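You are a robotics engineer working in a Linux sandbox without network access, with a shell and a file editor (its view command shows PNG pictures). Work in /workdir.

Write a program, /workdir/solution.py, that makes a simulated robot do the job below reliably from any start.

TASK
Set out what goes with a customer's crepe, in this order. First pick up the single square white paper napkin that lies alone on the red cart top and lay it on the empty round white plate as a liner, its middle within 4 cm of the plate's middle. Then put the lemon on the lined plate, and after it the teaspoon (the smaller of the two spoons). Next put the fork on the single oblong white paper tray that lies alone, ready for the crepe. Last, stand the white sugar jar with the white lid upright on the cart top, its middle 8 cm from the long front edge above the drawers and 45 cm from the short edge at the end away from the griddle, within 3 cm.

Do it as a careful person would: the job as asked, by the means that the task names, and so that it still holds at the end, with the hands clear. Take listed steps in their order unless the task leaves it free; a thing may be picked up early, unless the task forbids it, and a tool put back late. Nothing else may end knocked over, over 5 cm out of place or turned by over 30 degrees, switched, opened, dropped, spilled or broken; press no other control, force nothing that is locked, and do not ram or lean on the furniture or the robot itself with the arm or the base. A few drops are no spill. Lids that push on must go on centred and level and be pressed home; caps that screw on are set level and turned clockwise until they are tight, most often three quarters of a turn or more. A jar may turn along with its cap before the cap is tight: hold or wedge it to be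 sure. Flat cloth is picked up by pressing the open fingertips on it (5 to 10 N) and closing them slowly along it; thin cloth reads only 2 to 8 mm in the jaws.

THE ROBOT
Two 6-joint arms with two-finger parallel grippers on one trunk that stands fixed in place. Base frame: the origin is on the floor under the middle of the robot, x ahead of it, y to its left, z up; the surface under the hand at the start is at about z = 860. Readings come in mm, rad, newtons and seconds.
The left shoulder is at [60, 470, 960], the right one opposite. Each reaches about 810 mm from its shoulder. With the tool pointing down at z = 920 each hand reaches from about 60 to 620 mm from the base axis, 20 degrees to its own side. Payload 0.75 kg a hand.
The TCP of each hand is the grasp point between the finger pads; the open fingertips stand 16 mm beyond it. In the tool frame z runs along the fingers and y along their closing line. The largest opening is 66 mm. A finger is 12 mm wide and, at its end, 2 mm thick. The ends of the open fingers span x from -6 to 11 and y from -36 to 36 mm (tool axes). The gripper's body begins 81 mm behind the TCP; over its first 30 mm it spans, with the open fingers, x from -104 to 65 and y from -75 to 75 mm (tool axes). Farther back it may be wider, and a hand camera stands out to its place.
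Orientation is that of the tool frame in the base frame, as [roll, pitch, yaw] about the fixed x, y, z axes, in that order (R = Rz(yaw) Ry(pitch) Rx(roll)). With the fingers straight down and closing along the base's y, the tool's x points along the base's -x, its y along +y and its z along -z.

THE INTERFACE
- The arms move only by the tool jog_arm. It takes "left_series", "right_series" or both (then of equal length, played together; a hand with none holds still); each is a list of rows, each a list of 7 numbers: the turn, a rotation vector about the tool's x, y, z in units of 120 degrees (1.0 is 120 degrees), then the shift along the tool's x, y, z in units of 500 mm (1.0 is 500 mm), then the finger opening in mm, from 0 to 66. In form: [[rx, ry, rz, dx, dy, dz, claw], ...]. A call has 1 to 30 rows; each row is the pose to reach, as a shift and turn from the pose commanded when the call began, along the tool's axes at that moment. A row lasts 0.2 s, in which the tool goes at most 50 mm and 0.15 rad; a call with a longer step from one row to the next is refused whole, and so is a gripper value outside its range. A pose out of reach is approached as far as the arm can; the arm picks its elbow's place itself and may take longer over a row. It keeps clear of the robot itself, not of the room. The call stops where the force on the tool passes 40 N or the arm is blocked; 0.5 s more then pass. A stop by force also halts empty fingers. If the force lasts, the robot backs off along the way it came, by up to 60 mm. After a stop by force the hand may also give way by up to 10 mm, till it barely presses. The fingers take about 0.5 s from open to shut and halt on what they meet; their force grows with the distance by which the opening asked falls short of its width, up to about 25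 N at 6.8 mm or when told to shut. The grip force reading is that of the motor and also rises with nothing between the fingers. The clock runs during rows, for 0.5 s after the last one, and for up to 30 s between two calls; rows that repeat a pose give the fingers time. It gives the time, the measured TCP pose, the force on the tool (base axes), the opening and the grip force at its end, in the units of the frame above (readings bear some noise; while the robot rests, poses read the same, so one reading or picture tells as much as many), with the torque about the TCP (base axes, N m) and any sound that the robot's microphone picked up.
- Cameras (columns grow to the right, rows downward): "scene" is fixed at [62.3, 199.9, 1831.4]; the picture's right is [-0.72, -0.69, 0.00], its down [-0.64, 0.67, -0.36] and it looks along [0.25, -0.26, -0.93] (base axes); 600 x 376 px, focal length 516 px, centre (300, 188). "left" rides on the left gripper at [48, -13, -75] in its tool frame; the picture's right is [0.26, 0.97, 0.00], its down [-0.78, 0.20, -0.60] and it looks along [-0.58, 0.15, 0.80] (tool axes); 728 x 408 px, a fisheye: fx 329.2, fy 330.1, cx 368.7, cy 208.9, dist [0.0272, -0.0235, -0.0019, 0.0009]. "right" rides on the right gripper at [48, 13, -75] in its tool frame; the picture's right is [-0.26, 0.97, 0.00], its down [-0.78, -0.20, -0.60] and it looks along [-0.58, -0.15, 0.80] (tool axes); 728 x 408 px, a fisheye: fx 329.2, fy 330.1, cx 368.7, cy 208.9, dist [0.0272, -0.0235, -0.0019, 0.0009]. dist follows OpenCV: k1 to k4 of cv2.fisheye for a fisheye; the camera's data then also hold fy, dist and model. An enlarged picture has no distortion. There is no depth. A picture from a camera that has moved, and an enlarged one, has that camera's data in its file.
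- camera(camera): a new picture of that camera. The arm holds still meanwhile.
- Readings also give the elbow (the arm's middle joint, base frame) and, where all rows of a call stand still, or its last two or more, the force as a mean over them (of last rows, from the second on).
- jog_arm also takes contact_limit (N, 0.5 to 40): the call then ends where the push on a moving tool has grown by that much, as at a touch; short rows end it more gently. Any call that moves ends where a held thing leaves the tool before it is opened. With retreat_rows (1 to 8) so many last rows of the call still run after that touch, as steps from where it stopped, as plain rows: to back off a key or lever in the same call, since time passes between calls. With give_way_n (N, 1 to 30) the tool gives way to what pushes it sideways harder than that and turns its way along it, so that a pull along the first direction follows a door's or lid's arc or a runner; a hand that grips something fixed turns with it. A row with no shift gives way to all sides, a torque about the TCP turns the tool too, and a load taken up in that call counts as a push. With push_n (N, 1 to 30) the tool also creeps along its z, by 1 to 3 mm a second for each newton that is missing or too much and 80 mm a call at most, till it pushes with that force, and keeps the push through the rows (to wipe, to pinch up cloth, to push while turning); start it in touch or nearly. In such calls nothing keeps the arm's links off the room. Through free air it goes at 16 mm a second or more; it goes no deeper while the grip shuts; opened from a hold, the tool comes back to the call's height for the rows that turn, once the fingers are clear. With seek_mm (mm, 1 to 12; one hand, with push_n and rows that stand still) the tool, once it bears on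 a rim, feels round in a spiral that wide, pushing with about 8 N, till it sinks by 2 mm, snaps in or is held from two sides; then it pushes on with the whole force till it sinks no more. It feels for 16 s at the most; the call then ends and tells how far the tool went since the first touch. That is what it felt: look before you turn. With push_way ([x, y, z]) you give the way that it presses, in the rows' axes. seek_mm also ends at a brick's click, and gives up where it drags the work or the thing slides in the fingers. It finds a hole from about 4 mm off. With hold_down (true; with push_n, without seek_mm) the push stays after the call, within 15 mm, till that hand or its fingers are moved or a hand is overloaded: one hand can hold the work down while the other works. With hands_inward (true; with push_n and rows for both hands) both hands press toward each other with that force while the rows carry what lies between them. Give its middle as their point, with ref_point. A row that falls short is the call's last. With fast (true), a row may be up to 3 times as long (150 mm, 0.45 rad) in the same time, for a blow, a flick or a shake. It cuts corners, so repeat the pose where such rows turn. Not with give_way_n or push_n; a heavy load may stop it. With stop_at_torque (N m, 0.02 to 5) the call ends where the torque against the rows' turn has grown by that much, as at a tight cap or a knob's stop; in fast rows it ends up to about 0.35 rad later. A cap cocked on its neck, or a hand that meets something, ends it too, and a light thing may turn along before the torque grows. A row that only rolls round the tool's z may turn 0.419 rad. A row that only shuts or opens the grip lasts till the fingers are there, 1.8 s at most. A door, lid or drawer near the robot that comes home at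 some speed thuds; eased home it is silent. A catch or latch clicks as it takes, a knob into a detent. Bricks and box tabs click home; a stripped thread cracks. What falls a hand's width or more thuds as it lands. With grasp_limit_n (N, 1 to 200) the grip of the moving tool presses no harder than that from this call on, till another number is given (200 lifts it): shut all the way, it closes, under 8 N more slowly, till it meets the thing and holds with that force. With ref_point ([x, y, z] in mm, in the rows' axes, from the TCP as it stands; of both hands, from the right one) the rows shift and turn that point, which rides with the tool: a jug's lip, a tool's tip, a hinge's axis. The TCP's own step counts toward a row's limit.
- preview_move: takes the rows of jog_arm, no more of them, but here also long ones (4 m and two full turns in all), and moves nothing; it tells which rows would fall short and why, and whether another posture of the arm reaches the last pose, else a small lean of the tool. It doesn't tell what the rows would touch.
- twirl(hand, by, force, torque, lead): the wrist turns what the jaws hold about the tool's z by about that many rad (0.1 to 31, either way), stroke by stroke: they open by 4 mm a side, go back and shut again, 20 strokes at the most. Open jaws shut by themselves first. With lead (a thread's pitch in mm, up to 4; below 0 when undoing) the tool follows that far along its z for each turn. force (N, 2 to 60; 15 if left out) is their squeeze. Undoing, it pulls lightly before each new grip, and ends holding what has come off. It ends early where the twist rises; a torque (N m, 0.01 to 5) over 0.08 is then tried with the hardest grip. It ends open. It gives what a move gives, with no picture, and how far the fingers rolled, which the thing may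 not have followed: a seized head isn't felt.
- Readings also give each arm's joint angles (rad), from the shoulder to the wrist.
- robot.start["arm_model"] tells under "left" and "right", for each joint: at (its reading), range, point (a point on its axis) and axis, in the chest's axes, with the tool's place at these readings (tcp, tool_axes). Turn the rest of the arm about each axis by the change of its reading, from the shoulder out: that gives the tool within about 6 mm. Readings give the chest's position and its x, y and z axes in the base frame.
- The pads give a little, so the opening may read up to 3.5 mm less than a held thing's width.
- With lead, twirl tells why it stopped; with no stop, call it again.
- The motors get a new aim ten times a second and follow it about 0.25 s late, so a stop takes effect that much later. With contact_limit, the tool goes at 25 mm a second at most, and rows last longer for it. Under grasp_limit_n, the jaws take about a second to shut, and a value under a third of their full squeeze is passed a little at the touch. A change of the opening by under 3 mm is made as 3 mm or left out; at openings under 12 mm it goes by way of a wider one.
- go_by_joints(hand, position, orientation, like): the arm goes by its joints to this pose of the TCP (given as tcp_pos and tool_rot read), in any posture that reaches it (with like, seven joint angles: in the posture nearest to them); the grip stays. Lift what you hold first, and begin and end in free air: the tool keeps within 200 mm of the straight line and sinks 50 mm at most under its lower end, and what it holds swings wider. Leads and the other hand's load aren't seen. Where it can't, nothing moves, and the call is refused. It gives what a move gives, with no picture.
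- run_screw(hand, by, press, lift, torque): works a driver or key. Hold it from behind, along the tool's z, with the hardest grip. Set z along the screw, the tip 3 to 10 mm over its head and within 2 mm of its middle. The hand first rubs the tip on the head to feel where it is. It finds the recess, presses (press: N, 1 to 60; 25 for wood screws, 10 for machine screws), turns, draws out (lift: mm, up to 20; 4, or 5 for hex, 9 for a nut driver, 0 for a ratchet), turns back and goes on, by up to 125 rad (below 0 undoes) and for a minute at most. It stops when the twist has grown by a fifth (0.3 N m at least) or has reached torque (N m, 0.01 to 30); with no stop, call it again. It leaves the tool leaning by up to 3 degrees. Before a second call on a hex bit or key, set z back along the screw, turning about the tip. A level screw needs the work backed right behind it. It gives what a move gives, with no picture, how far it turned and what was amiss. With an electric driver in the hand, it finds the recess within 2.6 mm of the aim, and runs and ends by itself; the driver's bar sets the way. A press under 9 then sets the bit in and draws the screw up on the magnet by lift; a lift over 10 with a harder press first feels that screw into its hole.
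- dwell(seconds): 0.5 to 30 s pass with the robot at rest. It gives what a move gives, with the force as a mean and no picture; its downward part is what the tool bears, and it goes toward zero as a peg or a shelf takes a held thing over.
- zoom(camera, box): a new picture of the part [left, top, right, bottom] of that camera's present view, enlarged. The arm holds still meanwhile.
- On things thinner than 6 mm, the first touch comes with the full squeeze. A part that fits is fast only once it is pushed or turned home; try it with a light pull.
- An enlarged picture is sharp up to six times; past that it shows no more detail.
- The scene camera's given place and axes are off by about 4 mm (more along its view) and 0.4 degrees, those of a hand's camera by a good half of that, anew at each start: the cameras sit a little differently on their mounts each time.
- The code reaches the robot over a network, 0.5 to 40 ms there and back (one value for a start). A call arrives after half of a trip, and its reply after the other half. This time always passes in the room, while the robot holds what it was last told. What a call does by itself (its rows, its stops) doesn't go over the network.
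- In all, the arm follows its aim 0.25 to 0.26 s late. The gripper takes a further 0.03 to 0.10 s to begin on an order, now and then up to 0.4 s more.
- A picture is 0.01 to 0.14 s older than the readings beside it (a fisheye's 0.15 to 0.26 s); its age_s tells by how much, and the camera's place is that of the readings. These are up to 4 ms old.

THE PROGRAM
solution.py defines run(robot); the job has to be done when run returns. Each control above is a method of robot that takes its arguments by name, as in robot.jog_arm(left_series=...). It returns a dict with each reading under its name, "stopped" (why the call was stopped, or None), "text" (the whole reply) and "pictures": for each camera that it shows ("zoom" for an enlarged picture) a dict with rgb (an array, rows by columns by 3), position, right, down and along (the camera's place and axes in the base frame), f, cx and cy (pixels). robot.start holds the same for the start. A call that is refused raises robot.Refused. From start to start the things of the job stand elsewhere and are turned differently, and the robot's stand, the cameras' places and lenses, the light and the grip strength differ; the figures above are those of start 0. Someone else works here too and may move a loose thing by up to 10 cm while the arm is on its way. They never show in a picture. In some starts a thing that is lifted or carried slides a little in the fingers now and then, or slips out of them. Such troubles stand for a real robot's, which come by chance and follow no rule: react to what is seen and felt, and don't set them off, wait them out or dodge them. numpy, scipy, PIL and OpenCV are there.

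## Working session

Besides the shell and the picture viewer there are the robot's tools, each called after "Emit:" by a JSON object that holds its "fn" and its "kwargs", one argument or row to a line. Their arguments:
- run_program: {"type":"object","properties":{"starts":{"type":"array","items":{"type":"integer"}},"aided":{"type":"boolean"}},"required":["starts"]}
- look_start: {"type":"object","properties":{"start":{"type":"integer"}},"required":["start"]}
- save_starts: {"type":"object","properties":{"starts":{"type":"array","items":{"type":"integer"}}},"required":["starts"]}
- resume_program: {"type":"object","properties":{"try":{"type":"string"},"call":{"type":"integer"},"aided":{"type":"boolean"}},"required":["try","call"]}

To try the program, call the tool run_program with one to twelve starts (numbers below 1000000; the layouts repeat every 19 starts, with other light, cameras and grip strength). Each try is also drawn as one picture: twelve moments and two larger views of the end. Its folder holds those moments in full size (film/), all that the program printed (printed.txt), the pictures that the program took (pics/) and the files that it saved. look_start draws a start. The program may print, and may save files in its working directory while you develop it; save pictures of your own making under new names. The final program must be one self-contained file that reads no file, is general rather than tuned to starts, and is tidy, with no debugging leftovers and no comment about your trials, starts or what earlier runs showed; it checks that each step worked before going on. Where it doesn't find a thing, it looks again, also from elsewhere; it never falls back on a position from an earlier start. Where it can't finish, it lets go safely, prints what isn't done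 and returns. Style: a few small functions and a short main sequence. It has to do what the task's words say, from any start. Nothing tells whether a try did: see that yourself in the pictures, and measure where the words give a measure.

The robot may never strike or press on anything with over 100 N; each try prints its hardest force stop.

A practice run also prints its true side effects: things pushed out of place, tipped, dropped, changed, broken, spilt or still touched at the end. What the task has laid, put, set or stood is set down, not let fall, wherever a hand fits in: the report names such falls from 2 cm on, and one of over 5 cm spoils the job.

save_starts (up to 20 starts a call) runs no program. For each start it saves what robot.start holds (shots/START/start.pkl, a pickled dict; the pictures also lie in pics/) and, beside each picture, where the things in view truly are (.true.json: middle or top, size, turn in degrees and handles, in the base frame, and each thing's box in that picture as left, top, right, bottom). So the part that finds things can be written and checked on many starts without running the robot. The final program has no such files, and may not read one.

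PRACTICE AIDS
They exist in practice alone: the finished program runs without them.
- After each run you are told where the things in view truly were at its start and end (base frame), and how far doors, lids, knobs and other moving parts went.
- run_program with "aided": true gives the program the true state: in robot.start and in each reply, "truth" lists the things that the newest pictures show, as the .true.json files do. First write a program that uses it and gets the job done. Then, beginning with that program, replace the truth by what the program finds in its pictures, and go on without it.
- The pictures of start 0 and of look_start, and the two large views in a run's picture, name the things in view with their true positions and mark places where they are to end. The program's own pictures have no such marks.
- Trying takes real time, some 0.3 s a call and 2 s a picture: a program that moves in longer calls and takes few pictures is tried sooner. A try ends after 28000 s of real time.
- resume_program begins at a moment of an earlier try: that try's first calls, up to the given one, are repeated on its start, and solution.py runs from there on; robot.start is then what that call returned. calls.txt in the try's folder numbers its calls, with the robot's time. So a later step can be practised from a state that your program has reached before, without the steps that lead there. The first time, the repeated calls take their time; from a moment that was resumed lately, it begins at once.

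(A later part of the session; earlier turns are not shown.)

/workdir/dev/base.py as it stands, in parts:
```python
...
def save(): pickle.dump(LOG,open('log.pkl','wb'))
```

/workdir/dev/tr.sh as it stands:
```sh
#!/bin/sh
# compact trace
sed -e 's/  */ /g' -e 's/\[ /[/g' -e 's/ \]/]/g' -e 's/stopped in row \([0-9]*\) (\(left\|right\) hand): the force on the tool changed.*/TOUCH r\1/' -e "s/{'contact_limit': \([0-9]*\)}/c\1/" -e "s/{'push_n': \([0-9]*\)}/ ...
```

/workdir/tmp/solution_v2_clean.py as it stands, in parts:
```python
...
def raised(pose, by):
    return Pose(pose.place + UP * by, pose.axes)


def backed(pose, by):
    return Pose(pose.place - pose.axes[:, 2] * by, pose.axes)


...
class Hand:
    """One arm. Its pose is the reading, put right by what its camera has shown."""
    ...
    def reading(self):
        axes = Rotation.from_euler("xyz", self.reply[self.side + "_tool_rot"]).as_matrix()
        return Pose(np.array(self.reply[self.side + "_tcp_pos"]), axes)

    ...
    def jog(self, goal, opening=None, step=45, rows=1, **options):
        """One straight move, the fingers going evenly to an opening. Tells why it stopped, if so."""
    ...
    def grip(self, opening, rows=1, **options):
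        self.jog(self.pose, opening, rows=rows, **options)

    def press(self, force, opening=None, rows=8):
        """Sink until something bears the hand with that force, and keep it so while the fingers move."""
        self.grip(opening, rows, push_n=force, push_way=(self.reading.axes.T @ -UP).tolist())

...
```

```bash
cd /workdir && cat src/4_plan* src/5_job*
```

```text
# ---------------------------------------------------------------- planning

# hand, opening to grasp with, opening that lets go, widths that tell a hold, lift,
# mm a row when carrying, force and rows for setting down
Handling = namedtuple("Handling", "side opening release widths lift step force rows")
HANDLING = {
    "napkin": Handling("left", 30, 34, (0.6, 12), 85, 25, 7, 8),
    "lemon": Handling("left", 66, 66, (45, 63), 42, 20, 2, 6),  # barely pressed, or it squeezes the napkin out
    "teaspoon": Handling("left", 28, 22, (0.6, 14), 45, 20, 3, 12),
    "fork": Handling("left", 28, 22, (0.6, 14), 32, 20, 3, 12),
    "jar": Handling("right", 66, 66, (36, 65), 18, 14, 4, 14),
}
FINGERTIP = 16.0  # beyond the TCP
Box = namedtuple("Box", "middles halves")


def boxes(*spans):
    spans = np.array(spans, float).reshape(-1, 3, 2)
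    return Box(spans.mean(2), np.ptp(spans, axis=2) / 2)


def finger_boxes(opening):
    parts = (8, 5, 16, 4), (13, 12, 4, -12), (19, 20, -12, -32), (28, 26, -32, -81)
    return boxes(*[(-wide, wide, sign * opening / 2, sign * (opening / 2 + thick), near, far)
                   for sign in (-1, 1) for wide, thick, near, far in parts])


BODY = boxes((-30, 30, -75, 75, -111, -81), (40, 65, -30, 30, -97, -70),
             (-110, -30, -30, 30, -145, -98), (-35, 35, -35, 35, -200, -111))


def frame_of(thing):
    return Pose(foot(thing), turn(UP * thing.yaw))


def surface_points(things):
    """Points on the sides of things, for the hand to keep clear of."""
    rings = [np.zeros((1, 3))]
    for thing in things:
        tall, ring = KINDS[thing.name].tall, outline_of(thing)[0] - thing.place
        for height in np.arange(tall, 0, -10):
            girth = np.sqrt(1.05 - (2 * height / tall - 1) ** 2) if thing.name == "lemon" else 1
            rings.append(foot(thing) + UP * height + girth * ring)
    return np.concatenate(rings)


def gap(box, pose, points):
    """Least distance from boxes that ride with a pose to points; below 0 where they overlap."""
    near = (points[np.linalg.norm(points - pose.place, axis=1) < 220] - pose.place) @ pose.axes
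    return (abs(near[:, None] - box.middles) - box.halves).max(2).min(initial=99)


def crowding(pose, opening, points):
    """A cost that grows as the gripper nears the things around it or the cart top."""
    lowest = (pose.place[2] + BODY.middles @ pose.axes[2] - BODY.halves @ abs(pose.axes[2])).min()
    shortfalls = 16 - gap(BODY, pose, points), 9 - gap(finger_boxes(opening), pose, points), TOP + 12 - lowest
    return sum(max(0, shortfall / 7) ** 2 for shortfall in shortfalls)


def rim_height(thing, along, others):
    """How far a dish's rim rises over the foot of a piece of cutlery, where the fingertips come down beside it."""
    tips = thing.place + np.array([[along, -16, 0], [along, 16, 0]]) @ turn(UP * thing.yaw).T
    heights = [np.interp(depth_in(dish, tips), (-4, -3, RIMS[dish.name]), (0, KINDS[dish.name].tall, FLOORS[dish.name]))
               for dish in others if dish.name in RIMS]
    rise = TOP + np.max(heights, initial=0) - foot(thing)[2]
    return rise if rise > 2 else 0


def handle_spots(thing, others):
    """Where the fingertips may close on a handle, each as a cost and a point in the thing's own frame.

    A handle rolls least in the fingers when held at its neck. A dish tips when its rim is pressed,
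    so over a rim the fingertips stay aloft and go for the highest part of the handle.
    """
    highest = 2 if thing.name == "fork" else -46
    found = []
    for along, cost in (2, 0), (-10, 0.13), (-22, 0.6), (-34, 1.5), (14, 3), (-46, 5):
        if rise := rim_height(thing, along, others):
            cost = 10 + ((along - highest) / 12) ** 2
        found.append((cost, np.array([along, 0, rise])))
    return found


def grips(thing, others):
    """The ways to hold a thing, each as a cost and the tool's pose in the thing's own frame."""
    if thing.name == "napkin":  # its crease is to run along the way to the plate, so that no side folds under
        return [(0, Pose(UP * FINGERTIP, tool(-squared(thing.yaw))))]
    if thing.name == "jar":
        return [((off / 60) ** 2, Pose(UP * 92, tool((105 + off) * DEG, 80 * DEG))) for off in range(-180, 180, 10)]
    handle = handle_spots(thing, others) if thing.name in CUTLERY else []
    ways = []
    for heading, lean, tilt in product((0, 180), range(-20, 51, 5), range(-30, 31, 5)):
        axes, cost = tool(heading * DEG, lean * DEG, tilt * DEG), (lean / 45) ** 2 + (tilt / 22) ** 2
        if thing.name == "lemon":
            ways.append((cost, backed(Pose(UP * (28 + abs(tilt) / 8), axes), 2)))
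        for more, spot in handle:
            tips = spot + UP * HANDLING[thing.name].opening / 2 * abs(np.sin(tilt * DEG))
            ways.append((cost + more + (tilt / 18) ** 2, backed(Pose(tips, axes), FINGERTIP)))
    return ways


def cheapest(options, extra):
    """The option whose own cost and extra cost add up to the least."""
    best, least = None, np.inf
    for cost, option in sorted(options, key=lambda pair: pair[0]):
        if cost < least and (total := cost + extra(option, least - cost)) < least:
            best, least = option, total
    note('   plan cost %.2f' % least)
    return best


def approach(hand, grasp):
    """Poses on the way to a grasp: one high over everything, and one to look from."""
    hover = backed(grasp, 100)
    inward = (hand.shoulder - hover.place) * [1, 1, 0]
    place = hover.place * [1, 1, 0] + UP * (TOP + 200) + inward * max(0, 1 - 420 / np.linalg.norm(inward))
    x, y, z = -grasp.axes[:, 0]
    return Pose(place, tool(np.arctan2(y, x), np.arcsin(z) / 2)), hover


def plan_grip(hand, thing, others):
    points, opening = surface_points(others), HANDLING[thing.name].opening

    def extra(grip, limit):
        grasp = within(frame_of(thing), grip)
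        if (cost := 2 * hand.strain(grasp) ** 2) > limit:
            return cost
        high, hover = approach(hand, grasp)
        way = [hover, between(high, hover, 0.5), high, between(hand.parked, high, 0.5)]
        low = [grasp, backed(grasp, 25), backed(grasp, 55), *way[:2]]
        return cost + max(map(hand.strain, way)) ** 2 + max(crowding(pose, opening, points) for pose in low)

    return cheapest(grips(thing, others), extra)


def spots(name, dish, yaw):
    """Where a thing that is now turned by yaw may go on its dish, each as a cost and a frame."""
    if name == "napkin":
        return [(0, Pose(dish.place, turn(UP * squared(yaw))))]
    if name == "fork":
        return [(0, Pose(dish.place, dish.axes @ turn(UP * half))) for half in (0, np.pi)]
    offsets = {"lemon": [(0, -27), (0, 27)], "teaspoon": product((-14, 0, 14), (-41, 41))}.get(name, [(0, 0)])
    found = []
    for (along, aside), swing in product(offsets, np.arange(-170, 180, 10) * DEG):
        axes = turn(UP * (yaw + swing))
        offset = axes @ [along, aside, 0]
        cost = (swing / (0.5 if name == "jar" else 4)) ** 2 + (along / 20) ** 2
        if name == "lemon":  # on the far side, so that the teaspoon need not pass over it
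            cost += (27 - offset[1]) / 4
        found.append((cost, Pose(dish.place + offset, axes)))
    return found


def plan_carry(hand, thing, grip, dish, others):
    """The frames that a held thing goes through: lifted, over its dish, and set down."""
    kind, handling, points = KINDS[thing.name], HANDLING[thing.name], surface_points(others)
    length, width = abs(kind.outline).max(0)
    body = boxes((-length, length, -width, width, 0, kind.tall))
    lifted = raised(frame_of(thing), handling.lift)
    if thing.name in CUTLERY:  # drawn in as it rises, since a stretched arm's friction reads like a collision
        wrist = hand.wrist(within(lifted, grip))
        lifted = Pose(lifted.place - wrist * [1, 1, 0] * np.clip(1 - 560 / np.linalg.norm(wrist), 0, 0.05), lifted.axes)

    def extra(way, limit):
        frames = [between(way[0], way[1], part) for part in np.linspace(0, 1, 9)] + [way[2]]
        poses = [within(frame, grip) for frame in frames]
        if (cost := max(map(hand.strain, poses + [backed(poses[-1], 90)])) ** 2) > limit:
            return cost
        return (cost + max(crowding(pose, handling.release, points) for pose in poses[1:])
                + max(0, 1.5 - min(gap(body, frame, points) for frame in frames[1:]) / 7) ** 2)

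    ways = [(cost + more / 20, (raised(lifted, more), raised(spot, lifted.place[2] - spot.place[2] + more), spot))
            for (cost, spot), more in product(spots(thing.name, dish, thing.yaw), (0, 40))]
    return cheapest(ways, extra)


# ---------------------------------------------------------------- the job

STEPS = ("napkin", "lemon", "teaspoon", "fork", "jar")
TRIES = 5
DISHES = {"napkin": "plate", "lemon": "plate", "teaspoon": "plate", "fork": "tray"}
JAR_SPOT = Pose(np.array([80.0, 450.0, 0.0]), np.eye(3))  # from the cart's corner
WORK_AREA = np.array([450.0, 80.0, TOP]), 450  # middle and radius of what the hands can get at
REACH = 850
LOOKOUTS = {"left": ((380, 200, -40), (480, 150, -20), (220, 200, -40)),  # x, y, heading in degrees
            "right": ((350, -250, 30), (200, -330, 30))}
CORNER = "cart's corner"


class Cart:
    """The robot at the cart, and what it knows of the things there."""

    def __init__(self, robot):
        self.robot = robot
        self.hands = {side: Hand(robot, side) for side in ("left", "right")}
        self.scene, self.guesses, self.things = None, [], {}
        self.front = self.corner = None
        self.first = None  # a picture with the plate still empty, and the things in it
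        self.doubted = []  # things that a hand's camera did not find at their place

    def marks(self, but=None):
        return [thing for thing in self.others(but, "jar") if KINDS[thing.name].colour is pale and thing.whole]

    def others(self, *but):
        return [thing for name, thing in self.things.items() if name not in but]

    def take_in(self, pic, things):
        """Note things as a picture shows them, each at the height of what it lies on."""
        for thing in things:
            if thing.name in DISHES:
                dishes = [dish for dish in self.others() if dish.name in FLOORS and depth_in(dish, thing.place) > 0]
                height = max([FLOORS[dish.name] for dish in dishes], default=0) + KINDS[thing.name].height
                thing = thing._replace(place=thing.place * [1, 1, 0] + UP * (TOP + height))
            self.things[thing.name] = lemon_from_its_shape(pic, thing) if thing.name == "lemon" else thing

    def find_corner(self, pic):
        self.front = self.front or front_edge(pic)
        self.corner = self.corner or self.front and cart_corner(pic, self.front)

    def candidates(self, pic):
        """What a picture shows in the work area; a thing to be moved has to be in reach of its hand."""
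        return [thing for name in KINDS for thing in search(pic, name, *WORK_AREA)
                if name not in HANDLING or apart(thing.place, self.hands[HANDLING[name].side].shoulder) < REACH]

    def survey(self):
        """Find all things anew with the fixed camera."""
        self.scene = self.robot.camera(camera="scene")["pictures"]["scene"]
        self.guesses = self.candidates(self.scene)
        self.things = {}
        self.take_in(self.scene, sort_out(self.guesses))
        self.find_corner(self.scene)
        note('SURVEY', *[f"{t.name[:5]} {t.place[0]:.0f},{t.place[1]:.0f},{t.yaw / DEG:.0f} {merit(t):.2f};" for t in self.things.values()], self.corner and self.corner.place)

    def enlarged(self, place):
        size = np.array(self.scene["rgb"].shape[1::-1])
        half = size / size[1] * 130 * self.scene["f"] / np.linalg.norm(self.scene["position"] - place)
        middle = np.clip(project(self.scene, place), half, size - half)
        box = np.concatenate([middle - half, middle + half]).tolist()
        return self.robot.zoom(camera="scene", box=box)["pictures"]["zoom"]

    def tell_apart(self, name):
        """Make sure of a piece of cutlery in enlarged pictures: on its dish, then wherever it may lie."""
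        self.things.pop(name, None)
        pic = self.enlarged(self.goal(name).place)
        self.take_in(pic, cutlery_on(pic, name, self.things[DISHES[name]]))
        for guess in sorted(self.guesses, key=lambda guess: (guess.name != name, -merit(guess))):
            if guess.name in CUTLERY and name not in self.things:
                pic = self.enlarged(foot(guess))
                rivals = [thing for rival in CUTLERY for thing in search(pic, rival, foot(guess), 70, 2)]
                note('   rivals', foot(guess), *[f"{t.name[:3]} {t.score:.2f} {t.whole:.2f};" for t in rivals[::2]])
                self.take_in(pic, [thing for thing in sort_out(rivals) if thing.name == name and self.trusts(thing)])

    def trusts(self, thing):
        """Other steel things can look like cutlery: it has to show clearly, or be new at its place."""
        if thing.name not in CUTLERY:
            return True
        new = refine(self.first[0], thing).score < 0.4 * thing.score
        return merit(thing) > (0.42 if new else 0.6)

    def look_around(self, name):
        """Search for what a step needs with the hands' cameras, past the shut and the open fingers."""
        for hand in sorted(self.hands.values(), key=lambda hand: hand.side != HANDLING[name].side):
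            for opening, (x, y, heading) in product((0, 66), LOOKOUTS[hand.side]):
                if not (lacking := self.lacks(name)):
                    break
                hand.go(Pose(np.array([x, y, TOP + 230]), tool(heading * DEG)), opening, slack=15)
                pic = hand.look(self.marks())
                if CORNER in lacking:
                    self.find_corner(pic)
                found = sort_out(filter(self.backs_up, self.candidates(pic)))
                note('AROUND', *[f"{t.name[:5]} {t.place[0]:.0f},{t.place[1]:.0f},{t.yaw / DEG:.0f} {merit(t):.2f};" for t in found])
                self.take_in(pic, [thing for thing in found if thing.name in lacking and self.trusts(thing)
                                   and not any(same_spot(thing, other) for other in self.others())])
            hand.go(hand.parked, 66, slack=40)

    def backs_up(self, thing):
        """A hand's camera is believed where the fixed one has a like guess, or where it leaves no doubt."""
        return merit(thing) > 0.75 or any(guess.name == thing.name and apart(guess.place, thing.place) < 25
                                          for guess in self.guesses)

    def lacks(self, name):
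        """What a step needs and is not found."""
        return {name, DISHES.get(name, CORNER)} - {*self.things, self.corner and CORNER}

    def find(self, name):
        """Find a step's thing and its goal, if need be from elsewhere."""
        if name in CUTLERY and DISHES[name] in self.things:
            self.tell_apart(name)
        if self.lacks(name) == {"napkin"} and self.first:
            self.take_in(self.scene, creased_napkin(*self.first, self.scene, self.things))
        if self.lacks(name):
            self.look_around(name)
        if self.lacks(name):
            raise Trouble("not found: " + ", ".join(self.lacks(name)))
        self.first = self.first or (self.scene, self.things)
        note('FOUND', self.things[name], 'off %.0f' % apart(self.things[name].place, self.goal(name).place))

    def doubt(self, name):
        """Give up a try as a thing seems to have moved, unless that has proved wrong at this very place."""
        thing = self.things[name]
        if not any(old.name == name and apart(old.place, thing.place) < 4 for old in self.doubted):
            self.doubted.append(thing)
            raise Trouble(f"the {name} is not where it was")

    def goal(self, name):
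        if name == "jar":
            return within(self.corner, JAR_SPOT)
        return raised(frame_of(self.things[DISHES[name]]), FLOORS[DISHES[name]])

    def done(self, name):
        thing = self.things[name]
        if name in ("napkin", "jar"):
            return apart(thing.place, self.goal(name).place) < (30 if name == "napkin" else 20)
        return depth_in(self.things[DISHES[name]], 0.3 * thing.place + 0.7 * outline_of(thing)[0]).min() > 0


def look_closer(cart, hand, thing):
    """The thing as the hand's camera finds it; it has to be about where it was."""
    pic = hand.look(cart.marks())
    if thing.name == "jar":
        seen = jar_from_the_side(pic, thing)
    elif thing.name == "lemon":
        seen = lemon_from_its_shape(pic, thing)._replace(score=0 if has_left(pic, thing) else 1)
    elif thing.whole:
        seen = refine(pic, match(pic, thing.name, foot(thing), 25, thing.yaw + np.arange(-24, 25, 4) * DEG, 1.5)[0])
    else:
        seen = thing
    note('   closer', seen.name, seen.place, seen.place - thing.place, '%.0f %.2f %.2f' % ((seen.yaw - thing.yaw) / DEG, seen.score, seen.whole), 'err', hand.error[:3], hand.error[3:] / DEG)
    sight = (thing.place - pic["position"]) / np.linalg.norm(thing.place - pic["position"])
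    if seen.score < 0.35 or np.linalg.norm(np.cross(seen.place - thing.place, sight)) > 17:
        cart.doubt(thing.name)
        return thing
    if thing.name in CUTLERY:  # a slanted view tells little about its place along its length
        along = toward(seen.yaw)
        seen = seen._replace(place=seen.place - 0.7 * along * (along @ (seen.place - thing.place)))
    return seen


def take_round(cart, hand, thing, grip):
    """Bring the open fingers round the lemon or the jar, looking on the way, and shut them."""
    for distance in (62, 42):
        hand.go(backed(within(frame_of(thing), grip), distance), step=12, slack=3)
        thing = look_closer(cart, hand, thing)
    hand.go(within(frame_of(thing), grip), step=10, slack=6)
    hand.grip(0, 5)
    return thing


def come_down(hand, thing, grip):
    """Bring the open fingertips to just over the place where they are to close."""
    grasp = within(frame_of(thing), grip)
    hand.go(raised(backed(grasp, 20), 20), HANDLING[thing.name].opening, step=20, slack=5)
    hand.go(raised(grasp, 10), step=10, slack=5)


def take_napkin(cart, hand, thing, grip):
    """Press the open fingertips on the napkin, and close them slowly along it."""
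    come_down(hand, thing, grip)
    hand.press(7)
    if has_left(hand.look(cart.marks("napkin")), thing):
        cart.doubt("napkin")
    hand.press(7, 0, rows=12)
    return thing


def take_handle(cart, hand, thing, grip):
    """Set the fingertips down beside a handle and shut them; over a dish's rim, first try without pressing."""
    come_down(hand, thing, grip)
    look_closer(cart, hand, thing)
    note('   along %.0f rim %.0f' % (backed(grip, -FINGERTIP).place[0], rim_height(thing, backed(grip, -FINGERTIP).place[0], cart.others())), turn_vector(grip.axes) / DEG)
    if rim_height(thing, backed(grip, -FINGERTIP).place[0], cart.others()):
        for height in (3, -2):
            hand.go(raised(within(frame_of(thing), grip), height), step=10, slack=2)
            hand.grip(0)
            if holds(hand, thing.name):
                return thing
            hand.grip(HANDLING[thing.name].opening)
    for opening in (14, 0):  # the tips of a tilted hand rise as they close
        hand.press(5)
        hand.grip(opening)
    return thing


def holds(hand, name):
    least, most = HANDLING[name].widths
    return hand.opening == 0 and least <= hand.width - hand.shut_width <= most


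def pick_up(cart, hand, name):
    """Take hold of a thing. Gives the thing as last seen and the tool's pose in its frame."""
    thing = cart.things[name]
    grip = plan_grip(hand, thing, cart.others(name))
    high, hover = approach(hand, within(frame_of(thing), grip))
    hand.go(high, 66)
    hand.look(cart.marks())
    note('   high err', hand.error[:3], hand.error[3:] / DEG)
    hand.go(hover, step=30, slack=8)
    take = take_napkin if name == "napkin" else take_handle if name in CUTLERY else take_round
    thing = take(cart, hand, look_closer(cart, hand, thing), grip)
    note('   grasp off', hand.pose.place - within(frame_of(thing), grip).place)
    if not holds(hand, name):
        raise Trouble(f"the fingers do not hold the {name}")
    miss = frame_of(thing).axes.T @ (hand.pose.place - frame_of(thing).place) - grip.place
    closing = grip.axes[:, 1]  # along this line the fingers have drawn the thing to their middle
    return thing, Pose(grip.place + miss - closing * (closing @ miss), grip.axes)


def let_go(hand, name):
    """Lower what the hand holds until it is borne, and open the fingers."""
    handling = HANDLING[name]
    hand.press(handling.force, rows=handling.rows)
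    if name == "napkin":  # pressed open, so that it spreads out again
        hand.press(handling.force, handling.release, rows=12)
    else:
        hand.jog(raised(hand.pose, 6))
        hand.grip(handling.release, 1 if name in CUTLERY else 6)


def put_down(cart, hand, thing, grip):
    """Carry a thing low over the top to its goal; if that fails, take it back to where it was."""
    name, handling = thing.name, HANDLING[thing.name]
    clear = 20 if name in CUTLERY else 12  # a piece that has rolled on edge hangs lower
    frames = plan_carry(hand, thing, grip, cart.goal(name), cart.others(name, "tray"))
    lifted, over, spot, origin = (within(frame, grip) for frame in (*frames, frame_of(thing)))
    try:
        if name in CUTLERY:  # straight up first, which takes the press off the fingertips
            hand.go(raised(origin, 30), step=12, slack=40)
        hand.go(lifted, step=12, slack=7)
        hand.go(over, step=handling.step, slack=7)
        hand.look(cart.marks(name))
        note('   over err', hand.error[:3], hand.error[3:] / DEG)
        hand.go(raised(spot, clear), step=10, slack=5)
        if name in DISHES and has_left(hand.look(cart.marks(name)), cart.things[DISHES[name]]):
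            cart.doubt(DISHES[name])
    except Trouble:
        for pose in (raised(hand.pose, lifted.place[2] - hand.pose.place[2]), lifted, raised(origin, clear)):
            if holds(hand, name):
                hand.jog(pose, step=handling.step)
        raise
    finally:
        if holds(hand, name):
            let_go(hand, name)
        if name == "jar":  # its lid is wider than the open fingers: they have to leave it at its waist
            hand.grip(handling.release)
            hand.go(raised(hand.pose, origin.place[2] - hand.pose.place[2]), step=10, slack=7)
    note('   put off', hand.pose.place - spot.place)


def withdraw(hand, opening):
    """Open the fingers, take the hand away from what it is at, and park it."""
    if hand.opening < opening:
        hand.grip(opening, 4)
    hand.jog(raised(backed(hand.pose, 20), 0 if hand.side == "right" else 15), step=10)
    hand.jog(backed(hand.pose, 60), step=20)
    hand.jog(approach(hand, backed(hand.pose, -100))[0], step=35)
    hand.go(hand.parked, 66, slack=40)


def do_step(cart, name):
    """Bring a thing to its goal, and try again until the fixed camera shows it there."""
    hand = cart.hands[HANDLING[name].side]
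    cart.find(name)
    for _ in range(TRIES):
        note('STEP', name)
        try:
            put_down(cart, hand, *pick_up(cart, hand, name))
        except Trouble as trouble:
            print(trouble); note('TROUBLE', trouble)
        finally:
            withdraw(hand, HANDLING[name].release)
        cart.survey()
        cart.find(name)
        if cart.done(name):
            return
    raise Trouble(f"the {name} does not get to its place")


def run(robot):
    cart, open_steps = Cart(robot), list(STEPS)
    try:
        for hand in cart.hands.values():
            hand.get_ready()
        cart.survey()
        for name in STEPS:
            do_step(cart, name)
            open_steps.remove(name)
        cart.enlarged(cart.goal("lemon").place)  # debug
    except (Trouble, robot.Refused) as trouble:
        print(f"{trouble}; not done: {', '.join(open_steps)}")
```

```bash
cd /workdir && ls | head -50; ls -d */033* 2>/dev/null | head -20; cat dev/mont.py; cat dev/st.sh
```

```text
__pycache__
build.sh
dev
final.py
pics
runs
shots
solution.py
src
start0
tmp
runs/033_start2000
runs/033_start2001
runs/033_start2002
runs/033_start2003
runs/033_start2004
runs/033_start2005
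runs/033_start2006
runs/033_start2007
runs/033_start2008
runs/033_start2009
runs/033_start2010
runs/033_start2011
"""mont.py cols width RUN n... : montage from a run's pics folder"""
import sys,glob
from PIL import Image,ImageDraw
cols=int(sys.argv[1]); w=int(sys.argv[2]); ims=[]
for a in sys.argv[3:]:
    if not a.isdigit(): run=a; continue
    f,=glob.glob(f'/workdir/runs/{run}/pics/{int(a):03d}_*.png'); i=Image.open(f).convert('RGB')
    if 'left' in f or 'right' in f: i=i.rotate(180)
    i=i.resize((w,round(i.height*w/i.width)),Image.LANCZOS); ImageDraw.Draw(i).text((3,3),f'{run} {a}',fill=(0,255,0)); ims.append(i)
h=max(i.height for i in ims); M=Image.new('RGB',(w*cols,h*((len(ims)+cols-1)//cols)))
for k,i in enumerate(ims): M.paste(i,((k%cols)*w,(k//cols)*h))
M.save('/workdir/tmp/a.png')
#!/bin/sh
# st.sh RUN STEP [nlines]: trace of the tries of one step
sh /workdir/dev/tr.sh /workdir/runs/$1/trace.txt 400 | awk -v s="STEP $2" '/^STEP/{on=($0==s)} on' | grep -v -E "^SURVEY|rivals|plan cost|^FOUND" | sed -e "s/{'push_n': \([0-9]*\)[^}]*}/p\1/" -e 's/ q \[[^]]*\]//' -e 's/(left hand)//' -e 's/; the commanded.*//' | cut -c1-140 | head -${3:-200}
```

```bash
cd /workdir && ls runs/033_start2005; sed -n 85,116p runs/033_start2005/calls.txt | cut -c1-260; ls runs/033_start2005/pics | tr '\n' ' '; cat runs/033_start2005/printed.txt
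```

```text
calls.txt
film
film.png
pics
printed.txt
solution.py
85 144.2 s jog_arm
86 145.7 s jog_arm
87 147.2 s jog_arm
88 148.7 s jog_arm
89 151.9 s jog_arm
90 151.9 s camera
91 160.2 s zoom
92 164.5 s jog_arm
93 164.5 s camera
94 166.0 s jog_arm
95 166.0 s camera
96 167.7 s jog_arm
97 169.2 s jog_arm
98 169.3 s camera
99 171.1 s jog_arm
100 172.4 s jog_arm
101 173.7 s jog_arm
102 176.6 s jog_arm
103 176.7 s camera
104 185.1 s zoom
105 189.2 s jog_arm
106 189.2 s camera
107 190.6 s jog_arm
108 190.6 s camera
109 192.3 s jog_arm
110 193.7 s jog_arm
111 193.7 s camera
112 194.8 s jog_arm
113 196.0 s jog_arm
114 198.3 s jog_arm
115 199.3 s jog_arm
116 200.4 s jog_arm
000_left.json 000_left.png 000_right.json 000_right.png 000_scene.json 000_scene.png 009_scene.json 009_scene.png 012_left.json 012_left.png 014_left.json 014_left.png 019_left.json 019_left.png 026_left.json 026_left.png 030_left.json 030_left.png 039_scene.json 039_scene.png 042_left.json 042_left.png 044_left.json 044_left.png 046_left.json 046_left.png 051_left.json 051_left.png 061_left.json 061_left.png 064_left.json 064_left.png 074_scene.json 074_scene.png 075_zoom.json 075_zoom.png 077_zoom.json 077_zoom.png 079_left.json 079_left.png 082_left.json 082_left.png 085_left.json 085_left.png 097_left.json 097_left.png 101_left.json 101_left.png 110_scene.json 110_scene.png 111_zoom.json 111_zoom.png 114_left.json 114_left.png 116_left.json 116_left.png 120_left.json 120_left.png 125_scene.json 125_scene.png 126_zoom.json 126_zoom.png 129_left.json 129_left.png 131_left.json 131_left.png 134_left.json 134_left.png 145_left.json 145_left.png 147_left.json 147_left.png 156_scene.json 156_scene.png 157_zoom.json 157_zoom.png 158_zoom.json 158_zoom.png 159_zoom.json 159_zoom.png 162_left.json 162_left.png 164_left.json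 164_left.png 168_left.json 168_left.png 181_scene.json 181_scene.png 182_zoom.json 182_zoom.png 183_zoom.json 183_zoom.png 185_left.json 185_left.png 187_left.json 187_left.png 192_left.json 192_left.png 200_left.json 200_left.png 203_left.json 203_left.png 211_scene.json 211_scene.png 212_zoom.json 212_zoom.png 214_right.json 214_right.png 216_right.json 216_right.png 222_right.json 222_right.png 224_right.json 224_right.png 230_right.json 230_right.png 243_scene.json 243_scene.png the teaspoon is not where it was
the left hand was stopped: stopped in row 3 (left hand): the held thing left the tool; the commanded pose is now the measured one
```

```bash
cd /workdir && cat src/2_see*
```

```text
# ---------------------------------------------------------------- pictures

def camera_axes(pic):
    return np.array([pic["right"], pic["down"], pic["along"]], float).T


def project(pic, points):
    """Pixel (column, row) of base-frame points."""
    x, y, z = np.moveaxis((points - np.asarray(pic["position"])) @ camera_axes(pic), -1, 0)
    if pic.get("model") == "fisheye":
        r = np.hypot(x, y) + 1e-9
        angle = np.arctan2(r, z)
        scale = angle * np.polyval([*pic["dist"][::-1], 1], np.minimum(angle, 1.4) ** 2) / r
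    else:
        scale = 1 / np.maximum(z, 1e-3)
    return np.stack([pic["cx"] - 0.5 + pic["f"] * scale * x,
                     pic["cy"] - 0.5 + pic.get("fy", pic["f"]) * scale * y], -1)


def in_picture(pic, pixels):
    return ((pixels > 0) & (pixels < np.array(pic["rgb"].shape[1::-1]) - 1)).all(-1)


def plane_view(pic, middle, half, step, across=(1, 0, 0), down=(0, 1, 0)):
    """The picture laid onto a square in space: its colours, where it is in view, its points."""
    u, v = np.meshgrid(*[np.arange(-(half // step), half // step + 1) * step] * 2)
    points = middle + u[..., None] * across + v[..., None] * down
    pixels = project(pic, points).astype(np.float32)
    rgb = cv2.remap(pic["rgb"], pixels, None, cv2.INTER_LINEAR, borderMode=cv2.BORDER_REPLICATE)
    return rgb, in_picture(pic, pixels), points


def channels(rgb):
    return np.moveaxis(rgb.astype(np.float32), -1, 0)


def pale(rgb, step=None):
    """White things have no red tint, which the top keeps even in glare."""
    r, g, _ = channels(rgb)
    return np.clip((g / (r + 1) - 0.68) / 0.29, 0, 1) * np.clip(r / 50 - 1, 0, 1)


def yellow(rgb, step=None):
    r, g, b = channels(rgb)
    return np.clip(((np.minimum(r, g) - b) / (r + 20) - 0.15) / 0.3, 0, 1)


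def steel(rgb, step):
    """Cutlery is darker, greyer or brighter than what lies around it."""
    r, g, _ = channels(rgb)
    r0, g0, _ = channels(cv2.medianBlur(rgb, int(28 / step) * 2 + 1))
    darker = (1 - r / (r0 + 1) - 0.15) / 0.35
    greyer = ((r0 - g0 - r + g) / np.maximum(r0 - g0, 90) - 0.3) / 0.5
    brighter = np.minimum((g - g0 - 22) / 35, (r - r0 - 10) / 30)
    disc = cv2.getStructuringElement(cv2.MORPH_ELLIPSE, (int(3.5 / step) * 2 + 1,) * 2)
    return cv2.morphologyEx(np.clip(np.max([darker, greyer, brighter], 0), 0, 1), cv2.MORPH_CLOSE, disc)


# ---------------------------------------------------------------- things

def oval(length, width):
    a = np.linspace(0, 2 * np.pi, 48, endpoint=False)
    return np.stack([length / 2 * np.cos(a), width / 2 * np.sin(a)], 1)


def mirrored(*side):
    """Outline of a thing that is symmetric about its length, from (x, half width) pairs."""
    side = np.array(side, float)
    return np.concatenate([side * [1, -1], side[::-1]])


# outline about the middle, its height, the thing's full height, colour, turn that repeats it, least merit
Kind = namedtuple("Kind", "outline height tall colour period least")
SPOON = mirrored((-70, 3), (-62, 4.5), (15, 2.5), (24, 4), (32, 11), (45, 14.5), (60, 11.5), (70, 3))
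KINDS = {
    "plate": Kind(oval(199, 199), 19, 20, pale, 0, 0.3),
    "platter": Kind(oval(300, 300), 16, 18, pale, 0, 0.2),
    "tray": Kind(mirrored((-90, 43), (-83, 50), (83, 50), (90, 43)), 8, 8, pale, np.pi, 0.2),
    "napkin": Kind(mirrored((-60.5, 60.5), (60.5, 60.5)), 0, 0, pale, np.pi / 2, 0.3),
    "jar": Kind(oval(67, 67), 146, 150, pale, 0, 0.2),
    "lemon": Kind(oval(78, 58), 28, 57, yellow, np.pi, 0.5),
    "teaspoon": Kind(SPOON, 8, 14, steel, 2 * np.pi, 0.33),
    "tablespoon": Kind(SPOON * 1.4, 10, 20, steel, 2 * np.pi, 0.4),
    "fork": Kind(mirrored((-97, 4), (-88, 5), (15, 3), (36, 11), (60, 12.5), (97, 11)),
                 15, 22, steel, 2 * np.pi, 0.4),
}
CUTLERY = ("teaspoon", "tablespoon", "fork")
FLOORS = {"plate": 6.0, "tray": 2.0}  # their height over the cart top
RIMS = {"plate": 40.0, "tray": 14.0}  # their width
JAR_PROFILE = (70, 25), (85, 23), (95, 23.5), (105, 25), (113, 27), (126, 33.5), (135, 33.5), (144, 33.5)
Thing = namedtuple("Thing", "name place yaw score whole")


def outline_of(thing):
    """Points along a thing's outline in space, and their outward directions."""
    corners = np.pad(KINDS[thing.name].outline, ((0, 0), (0, 1))) @ turn(UP * thing.yaw).T
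    points, outward = [], []
    for a, b in zip(corners, np.roll(corners, -1, 0)):
        length = apart(a, b)
        count = int(np.ceil(length / 9))
        points += [thing.place + a + (b - a) * (i + 0.5) / count for i in range(count)]
        outward += [np.cross(b - a, UP) / length] * count
    return np.array(points), np.array(outward)


def depth_in(thing, points):
    """How far points lie inside the outline of a thing without hollows, as seen from above."""
    edge, outward = outline_of(thing)
    return ((edge * outward).sum(1) - points @ outward.T).min(-1)


def stencil(outline, yaw, step):
    """Weights that add up what is inside an outline and take off the band just outside it."""
    half = int((np.hypot(*outline.T).max() + 10) / step)
    fine = np.zeros((6 * half + 3,) * 2, np.uint8)
    corners = outline @ turn(UP * yaw)[:2, :2].T * 3 / step + 3 * half + 1
    cv2.fillPoly(fine, [np.round(corners * 16).astype(np.int32)], 1, shift=4)
    depth = cv2.distanceTransform(fine, cv2.DIST_L2, 5) * step / 3
    gap = cv2.distanceTransform(1 - fine, cv2.DIST_L2, 5) * step / 3
    inside = (fine > 0) * (0.1 + np.exp(-depth / 4))
    outside = (gap > 0) * (gap < 8) * 1.0
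    weights = inside / inside.sum() - outside / outside.sum()
    return 9 * cv2.resize(weights.astype(np.float32), (2 * half + 1,) * 2, interpolation=cv2.INTER_AREA)


def wholeness(colour, middle, step, thing):
    """How clearly the two faintest of eight parts of a thing's outline show."""
    points, outward = outline_of(thing)

    def at(offsets):
        spots = (points + np.multiply.outer(offsets, outward) - middle) / step + len(colour) // 2
        return map_coordinates(colour, [spots[..., 1], spots[..., 0]], order=1)

    contrast = at([-1.5, -3, -5]).max(0) - at([4, 6, 8]).mean(0)
    side = np.round((np.arctan2(outward[:, 1], outward[:, 0]) - thing.yaw) / (np.pi / 2)) % 4
    part = 2 * side + (np.cross(points - thing.place, outward)[:, 2] > 0)
    return float(np.mean(sorted(contrast[part == k].mean() for k in set(part))[:2]))


def match(pic, name, around, reach, yaws, step, count=1):
    """The places within reach of a point where a thing's shape fits best, with their turns."""
    kind = KINDS[name]
    middle = around + UP * kind.height
    rgb, in_view, points = plane_view(pic, middle, reach + np.hypot(*kind.outline.T).max() + 16, step)
    colour = kind.colour(rgb, step) * in_view
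    scores = np.array([cv2.filter2D(colour, -1, stencil(kind.outline, yaw, step)) for yaw in yaws])
    best = np.where(np.linalg.norm(points - middle, axis=-1) <= reach, scores.max(0), -1)
    found = []
    for _ in range(count):
        at = np.unravel_index(best.argmax(), best.shape)
        thing = Thing(name, points[at], yaws[scores[:, at[0], at[1]].argmax()], best[at], 0)
        found.append(thing._replace(whole=wholeness(colour, middle, step, thing)))
        best[np.linalg.norm(points - points[at], axis=-1) < 30] = -1
    return found


def foot(thing):
    return thing.place - UP * KINDS[thing.name].height


def search(pic, name, around, reach, count=5):
    period = KINDS[name].period
    yaws = np.arange(0, period, 5 * DEG) if period else [0]
    rough = sorted(match(pic, name, around, reach, yaws, 2.5, 6 * count), key=merit, reverse=True)
    return [refine(pic, thing) for thing in rough[:count]]


def refine(pic, thing, reach=5, swing=3):
    yaws = thing.yaw + np.linspace(-swing, swing, 7) * DEG if KINDS[thing.name].period else [0]
    return match(pic, thing.name, foot(thing), reach, yaws, 1.0)[0]


def merit(thing):
    """White things are told by their whole outline, the others by their fit unless a part is missing."""
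    return thing.whole if KINDS[thing.name].colour is pale else min(thing.score, thing.whole + 0.3)


def same_spot(a, b):
    gaps = cKDTree(outline_of(b)[0][:, :2]).query(outline_of(a)[0][:, :2])[0]
    return KINDS[a.name].colour is KINDS[b.name].colour and np.median(gaps) < 9


def sort_out(candidates):
    """The best candidate of each name; where two claim one spot, the better one has it."""
    things = {}
    for thing in sorted(candidates, key=merit, reverse=True):
        if (thing.name not in things and merit(thing) > KINDS[thing.name].least
                and not any(same_spot(thing, other) for other in things.values())):
            things[thing.name] = thing
    return [things[name] for name in KINDS if name in things]


def red_border(pic, start, along, inward, length, reach, swing):
    """The straight border of the red top near a line: its contrast, a point on it, its turn."""
    best = (0, start, 0)
    offsets = np.arange(-reach - 30, reach + 30, 2.0)
    for angle in np.arange(-swing, swing + 0.1, 0.5) * DEG:
        spin = turn(UP * angle)
        points = start + (np.arange(0, length, 4.0)[:, None, None] * along + offsets[:, None] * inward) @ spin.T
        pixels = project(pic, points).astype(np.float32)
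        r, g, b = channels(cv2.remap(pic["rgb"], pixels, None, cv2.INTER_LINEAR))
        red = np.clip((r - np.maximum(g, b) - 10) / 20, 0, 1) * np.clip(r / 100 - 0.6, 0, 1)
        seen = in_picture(pic, pixels)
        seen = seen[:, 6:] & seen[:, :-6]
        contrast = ((red[:, 6:] - red[:, :-6]) * seen).sum(0) / np.maximum(seen.sum(0), 25)
        sharp = gaussian_filter(contrast, 2)
        if sharp.max() > best[0]:
            best = (sharp.max(), start + spin @ inward * offsets[3 + sharp.argmax()], angle)
    return best


def front_edge(pic):
    """A point on the top's long edge next to the robot, with the cart's turn; None if it does not show."""
    contrast, point, yaw = red_border(pic, np.array([230.0, -300.0, TOP]), LEFT, AHEAD, 700, 130, 10)
    return Pose(point + 4 * toward(yaw), turn(UP * yaw)) if contrast > 0.2 else None


def cart_corner(pic, front):
    """Where the short edge away from the griddle meets the front edge; None if it does not show."""
    inward, along, _ = front.axes.T
    contrast, point, _ = red_border(pic, front.place + 6 * inward - 200 * along, inward, along, 300, 280, 0)
    note('   short edge %.2f' % contrast, point)
    return Pose(point - 6 * inward, front.axes) if contrast > 0.45 else None


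def jar_from_the_side(pic, jar):
    """The jar, shifted across the line of sight to where both sides of its waist and lid show."""
    side = np.cross(UP, jar.place - pic["position"])
    side /= np.linalg.norm(side)
    heights, radii = np.array(JAR_PROFILE, float).T[:, :, None]
    shifts = np.arange(-25, 25.1, 0.5)
    shade = np.log(gaussian_filter(channels(pic["rgb"])[0], 1) + 10)

    def at(offsets):
        pixels = project(pic, foot(jar) + heights[..., None] * UP + (shifts + offsets)[..., None] * side)
        return map_coordinates(shade, [pixels[..., 1], pixels[..., 0]], order=1, mode="nearest")

    edges = [abs(at(sign * (radii - 2)) - at(sign * (radii + 2))).mean(0) for sign in (-1, 1)]
    fit = gaussian_filter(np.sqrt(edges[0] * edges[1]), 2)
    return jar._replace(place=jar.place + side * shifts[fit.argmax()], score=fit.max())


def has_left(pic, thing):
    """Whether the bare red top shows well inside the outline of a thing."""
    rgb, in_view, points = plane_view(pic, thing.place, 110, 2)
    r, g, b = channels(rgb)
    bare = (r > 70) & (g < 0.62 * r) & (g - b < 25) & in_view
    note('   bare', thing.name, '%.3f' % bare[depth_in(thing, points) > 10].mean())
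    return bare[depth_in(thing, points) > (10 if thing.whole else 42)].mean() > 0.04


def creased_napkin(first, then, pic, now):
    """The napkin in any shape, from a first picture with the things then, and one with those now.

    On the plate it is what has darkened, beside it what is white and was not there before.
    """
    rgb, in_view, points = plane_view(pic, now["plate"].place - 12 * UP, 330, 2)
    (r, g, b), (r0, g0, _), empty = (channels(cv2.GaussianBlur(view, (0, 0), 1.2)) for view in (
        rgb, *(plane_view(first, things["plate"].place - 12 * UP, 330, 2)[0] for things in (now, then))))
    depth = depth_in(now["plate"], points)
    shade = (g + b) / (empty[1] + empty[2] + 1)
    darkened = (depth > 4) & (shade < 0.96 * np.percentile(shade[(depth > 8) & (depth < 25)], 60))
    new = (g0 < 0.7 * r0) | (depth_in(then["napkin"], points) > 0)
    white = (depth < -2) & (np.minimum(g, b) > 0.8 * r) & (r > 90) & new
    for name in {"tray", "jar"} & set(now):
        white &= depth_in(now[name], points) < -6
    mask = cv2.morphologyEx(np.uint8((darkened | white) & in_view), cv2.MORPH_CLOSE, np.ones((15, 15)))
    mask = cv2.morphologyEx(mask, cv2.MORPH_OPEN, np.ones((5, 5)))
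    blobs = cv2.findContours(mask, cv2.RETR_EXTERNAL, cv2.CHAIN_APPROX_NONE)[0]
    if not blobs or cv2.contourArea(blob := max(blobs, key=cv2.contourArea)) < 700:
        return []
    (column, row), size, angle = cv2.minAreaRect(blob)
    note('   creased', np.array(size) * 2, 'area', cv2.contourArea(blob) * 4, 'shade %.3f' % (np.median(shade[depth > 60]) / np.percentile(shade[(depth > 8) & (depth < 25)], 60)))
    return [Thing("napkin", points[round(row), round(column)], angle * DEG, 1, 0)]


def cutlery_on(pic, name, dish):
    """A piece of cutlery on a white dish. Only steel is black there, however much of it the napkin hides."""
    rgb, _, points = plane_view(pic, dish.place, 100, 1)
    r, inside = channels(rgb)[0], depth_in(dish, points) > 10
    black = points[inside & (r < 0.3 * np.median(r[inside]))]
    note('   black', name, len(black))
    if len(black) < 70:
        return []
    middle = black.mean(0) * [1, 1, 0] + UP * (TOP + FLOORS[dish.name])
    rough = match(pic, name, middle, 50, np.arange(0, 360, 4) * DEG, 1.5, 4)
    return [max((refine(pic, thing) for thing in rough), key=lambda thing: thing.score)]


def lemon_from_its_shape(pic, lemon):
    """The lemon's middle and turn from its silhouette, laid square to the line of sight."""
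    sight = (lemon.place - pic["position"]) / np.linalg.norm(lemon.place - pic["position"])
    across = np.cross(sight, pic["down"]) / np.linalg.norm(np.cross(sight, pic["down"]))
    down = np.cross(sight, across)
    rgb, in_view, _ = plane_view(pic, lemon.place, 60, 1, across, down)
    mask = cv2.morphologyEx(np.uint8((yellow(rgb) > 0.5) & in_view), cv2.MORPH_OPEN, np.ones((5, 5)))
    blobs = cv2.findContours(mask, cv2.RETR_EXTERNAL, cv2.CHAIN_APPROX_NONE)[0]
    if not blobs:
        return lemon
    m = cv2.moments(cv2.convexHull(max(blobs, key=cv2.contourArea)))
    angle = np.arctan2(2 * m["mu11"], m["mu20"] - m["mu02"]) / 2
    shift, length = (way - sight * way[2] / sight[2] for way in (
        (m["m10"] / m["m00"] - 60) * across + (m["m01"] / m["m00"] - 60) * down,
        np.cos(angle) * across + np.sin(angle) * down))
    swing = (np.arctan2(length[1], length[0]) - lemon.yaw + np.pi / 2) % np.pi - np.pi / 2
    return lemon._replace(place=lemon.place + shift, yaw=lemon.yaw + swing)
```

```bash
cd /workdir && sed -n 62,92p runs/033_start2005/calls.txt | tr '\n' ';'; cat runs/033_start2005/pics/101_left.json | head -40; cat build.sh; cat final.py
```

```text
62 111.4 s zoom;63 115.1 s jog_arm;64 115.2 s camera;65 117.8 s jog_arm;66 117.8 s camera;67 119.5 s jog_arm;68 121.0 s jog_arm;69 121.0 s camera;70 123.5 s jog_arm;71 124.7 s jog_arm;72 127.0 s jog_arm;73 128.1 s jog_arm;74 129.7 s jog_arm;75 131.2 s jog_arm;76 132.6 s jog_arm;77 135.3 s jog_arm;78 136.2 s jog_arm;79 136.2 s camera;80 137.8 s jog_arm;81 138.9 s jog_arm;82 138.9 s camera;83 142.1 s jog_arm;84 143.1 s jog_arm;85 144.2 s jog_arm;86 145.7 s jog_arm;87 147.2 s jog_arm;88 148.7 s jog_arm;89 151.9 s jog_arm;90 151.9 s camera;91 160.2 s zoom;92 164.5 s jog_arm;{"position": [383.4, 152.8, 935.8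], "right": [-0.2398, 0.9515, -0.1926], "down": [0.124, 0.2269, 0.966], "along": [0.9629, 0.2077, -0.1723], "f": 329.2, "cx": 368.7, "cy": 208.9, "fy": 330.1, "dist": [0.0272, -0.0235, -0.0019, 0.0009], "model": "fisheye", "age_s": 0.219}cd /workdir; cat src/1_head.py src/2_see.py src/3_hand.py src/4_plan.py src/5_job.py dev/spy.py > solution.py; python -m py_compile solution.py
"""Build the clean solution.py from src/."""
import re, subprocess
text = "".join(open(f"/workdir/src/{n}.py").read() for n in ("1_head", "2_see", "3_hand", "4_plan", "5_job"))
text = text.replace("; note('TROUBLE', trouble)", "")
lines = [l for l in text.split("\n") if not l.lstrip().startswith("note(") and "# debug" not in l]
text = "\n".join(lines)
assert "note(" not in text
open("/workdir/solution.py", "w").write(text)
for i, l in enumerate(lines, 1):
    if len(l) > 120:
        print("long", i, len(l), l.strip()[:60])
print(len(lines), "lines")
subprocess.run("python -m py_compile solution.py; python -m pyflakes solution.py", shell=True, cwd="/workdir")
```

```bash
cd /workdir && cat tmp/solution_v2_clean.py > solution.py && cat >> solution.py <<'EOF'


def run(robot):
    hand = Hand(robot, "left"); hand.opening = 0
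    def snap(tag):
        robot.camera(camera="left")
        print(tag, np.round(hand.reading.place, 1), hand.width, hand.reply["left_force"], hand.reply["stopped"])
    snap("start")
    hand.press(3, rows=12); snap("pressed")
    hand.jog(raised(hand.pose, 6)); snap("raised")
    hand.grip(22, 1); snap("opened")
    hand.jog(raised(backed(hand.pose, 20), 15), step=10); snap("back20")
    hand.jog(backed(hand.pose, 60), step=20); snap("back60")
EOF
```

```text
(no output)
```

Emit:
{"fn": "resume_program", "kwargs": {
  "try": "033_start2005",
  "call": 82
}}

```text
start 2005: the program ran to its end; ended at 147 s after 11 calls; force stops 0; side effects: none; picture: runs/036_start2005/film.png
truly, at the start (base frame, mm): paper napkin middle [290.0, 230.0, 860.0], its own corners [[227.0, 288.0, 860.0], [232.0, 167.0, 860.0], [353.0, 172.0, 860.0], [348.0, 293.0, 860.0]], 100% lying open; side plate middle [480.0, 210.0, 870.0], turned -90.0 degrees; lemon middle [443.0, -58.0, 888.0], turned 165.0 degrees; teaspoon middle [608.0, -5.0, 867.0], turned -30.0 degrees; fork middle [370.0, 0.0, 871.0], turned -90.0 degrees; paper tray middle [270.0, 0.0, 864.0], turned 0.0 degrees; sugar jar middle [450.0, -150.0, 928.0], turned -90.0 degrees; cart front strip top [320.0, 490.0, 860.0], turned -90.0 degrees; white sugar lid middle [450.0, -150.0, 994.0], turned -90.0 degrees; crepe griddle plug middle [510.0, 493.0, 978.0], turned 180.0 degrees; steel ladle tray middle [715.0, 247.0, 868.0], turned -89.0 degrees
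truly, at the end (base frame, mm): paper napkin middle [481.0, 206.0, 870.0], its own corners [[422.0, 254.0, 866.0], [426.0, 155.0, 872.0], [543.0, 158.0, 873.0], [533.0, 259.0, 866.0]], 87% lying open; side plate middle [480.0, 210.0, 870.0], turned -90.0 degrees; lemon middle [487.0, 234.0, 895.0], turned 173.0 degrees; teaspoon middle [426.0, 168.0, 880.0], turned 2.0 degrees; fork middle [370.0, 0.0, 871.0], turned -90.0 degrees; paper tray middle [270.0, 0.0, 864.0], turned 0.0 degrees; sugar jar middle [450.0, -150.0, 928.0], turned -90.0 degrees; cart front strip top [320.0, 490.0, 860.0], turned -90.0 degrees; white sugar lid middle [450.0, -150.0, 994.0], turned -90.0 degrees; steel ladle tray middle [715.0, 247.0, 868.0], turned -89.0 degrees; crepe griddle plug middle [510.0, 493.0, 978.0], turned 180.0 degrees; top cart chest drawer middle [452.0, 490.0, 743.0], slid to 0.0 (shut 0.0, open 475.0); spoon middle [690.0, -90.0, 869.0], turned 2.0 degrees; ramekin middle [830.0, 170.0, 883.0], turned -90.0 degrees; oil dish middle [680.0, 490.0, 875.0], turned -90.0 degrees
truly, parts that move: top cart chest drawer slides from 0 (shut) to 475 (open) mm: 0 at the start, 0 to 0 on the way, 0 at the end
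start [468.9 169.8 915.3] 2.4 [1.8, -2.9, 5.5] None
pressed [469.2 169.4 896.3] 2.3 [2.2, -2.0, 8.1] None
raised [468.3 169.9 895.4] 2.3 [1.9, -1.2, 2.1] None
opened [466.9 170.4 893.9] 22.3 [-1.6, -0.3, 0.1] None
back20 [454.9 170.2 912.6] 22.3 [10.3, -10.8, -5.1] None
back60 [413.  167.1 958.8] 22.3 [9.3, -10.6, -4.1] None
```

```bash
cd /workdir && ls runs/036_start2005/pics | tr '\n' ' '; python - <<'EOF'
import glob
from PIL import Image
fs=sorted(glob.glob('/workdir/runs/036_start2005/pics/*_left.png'))[-6:]
M=Image.new('RGB',(3*520,2*292))
for k,f in enumerate(fs):
    M.paste(Image.open(f).convert('RGB').rotate(180).resize((520,292)),((k%3)*520,(k//3)*292))
M.save('/workdir/tmp/a.png'); print(fs)
EOF
```

```text
102_left.json 102_left.png 103_left.json 103_left.png 105_left.json 105_left.png 107_left.json 107_left.png 109_left.json 109_left.png 111_left.json 111_left.png 114_left.json 114_left.png ['/workdir/runs/036_start2005/pics/103_left.png', '/workdir/runs/036_start2005/pics/105_left.png', '/workdir/runs/036_start2005/pics/107_left.png', '/workdir/runs/036_start2005/pics/109_left.png', '/workdir/runs/036_start2005/pics/111_left.png', '/workdir/runs/036_start2005/pics/114_left.png']
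```

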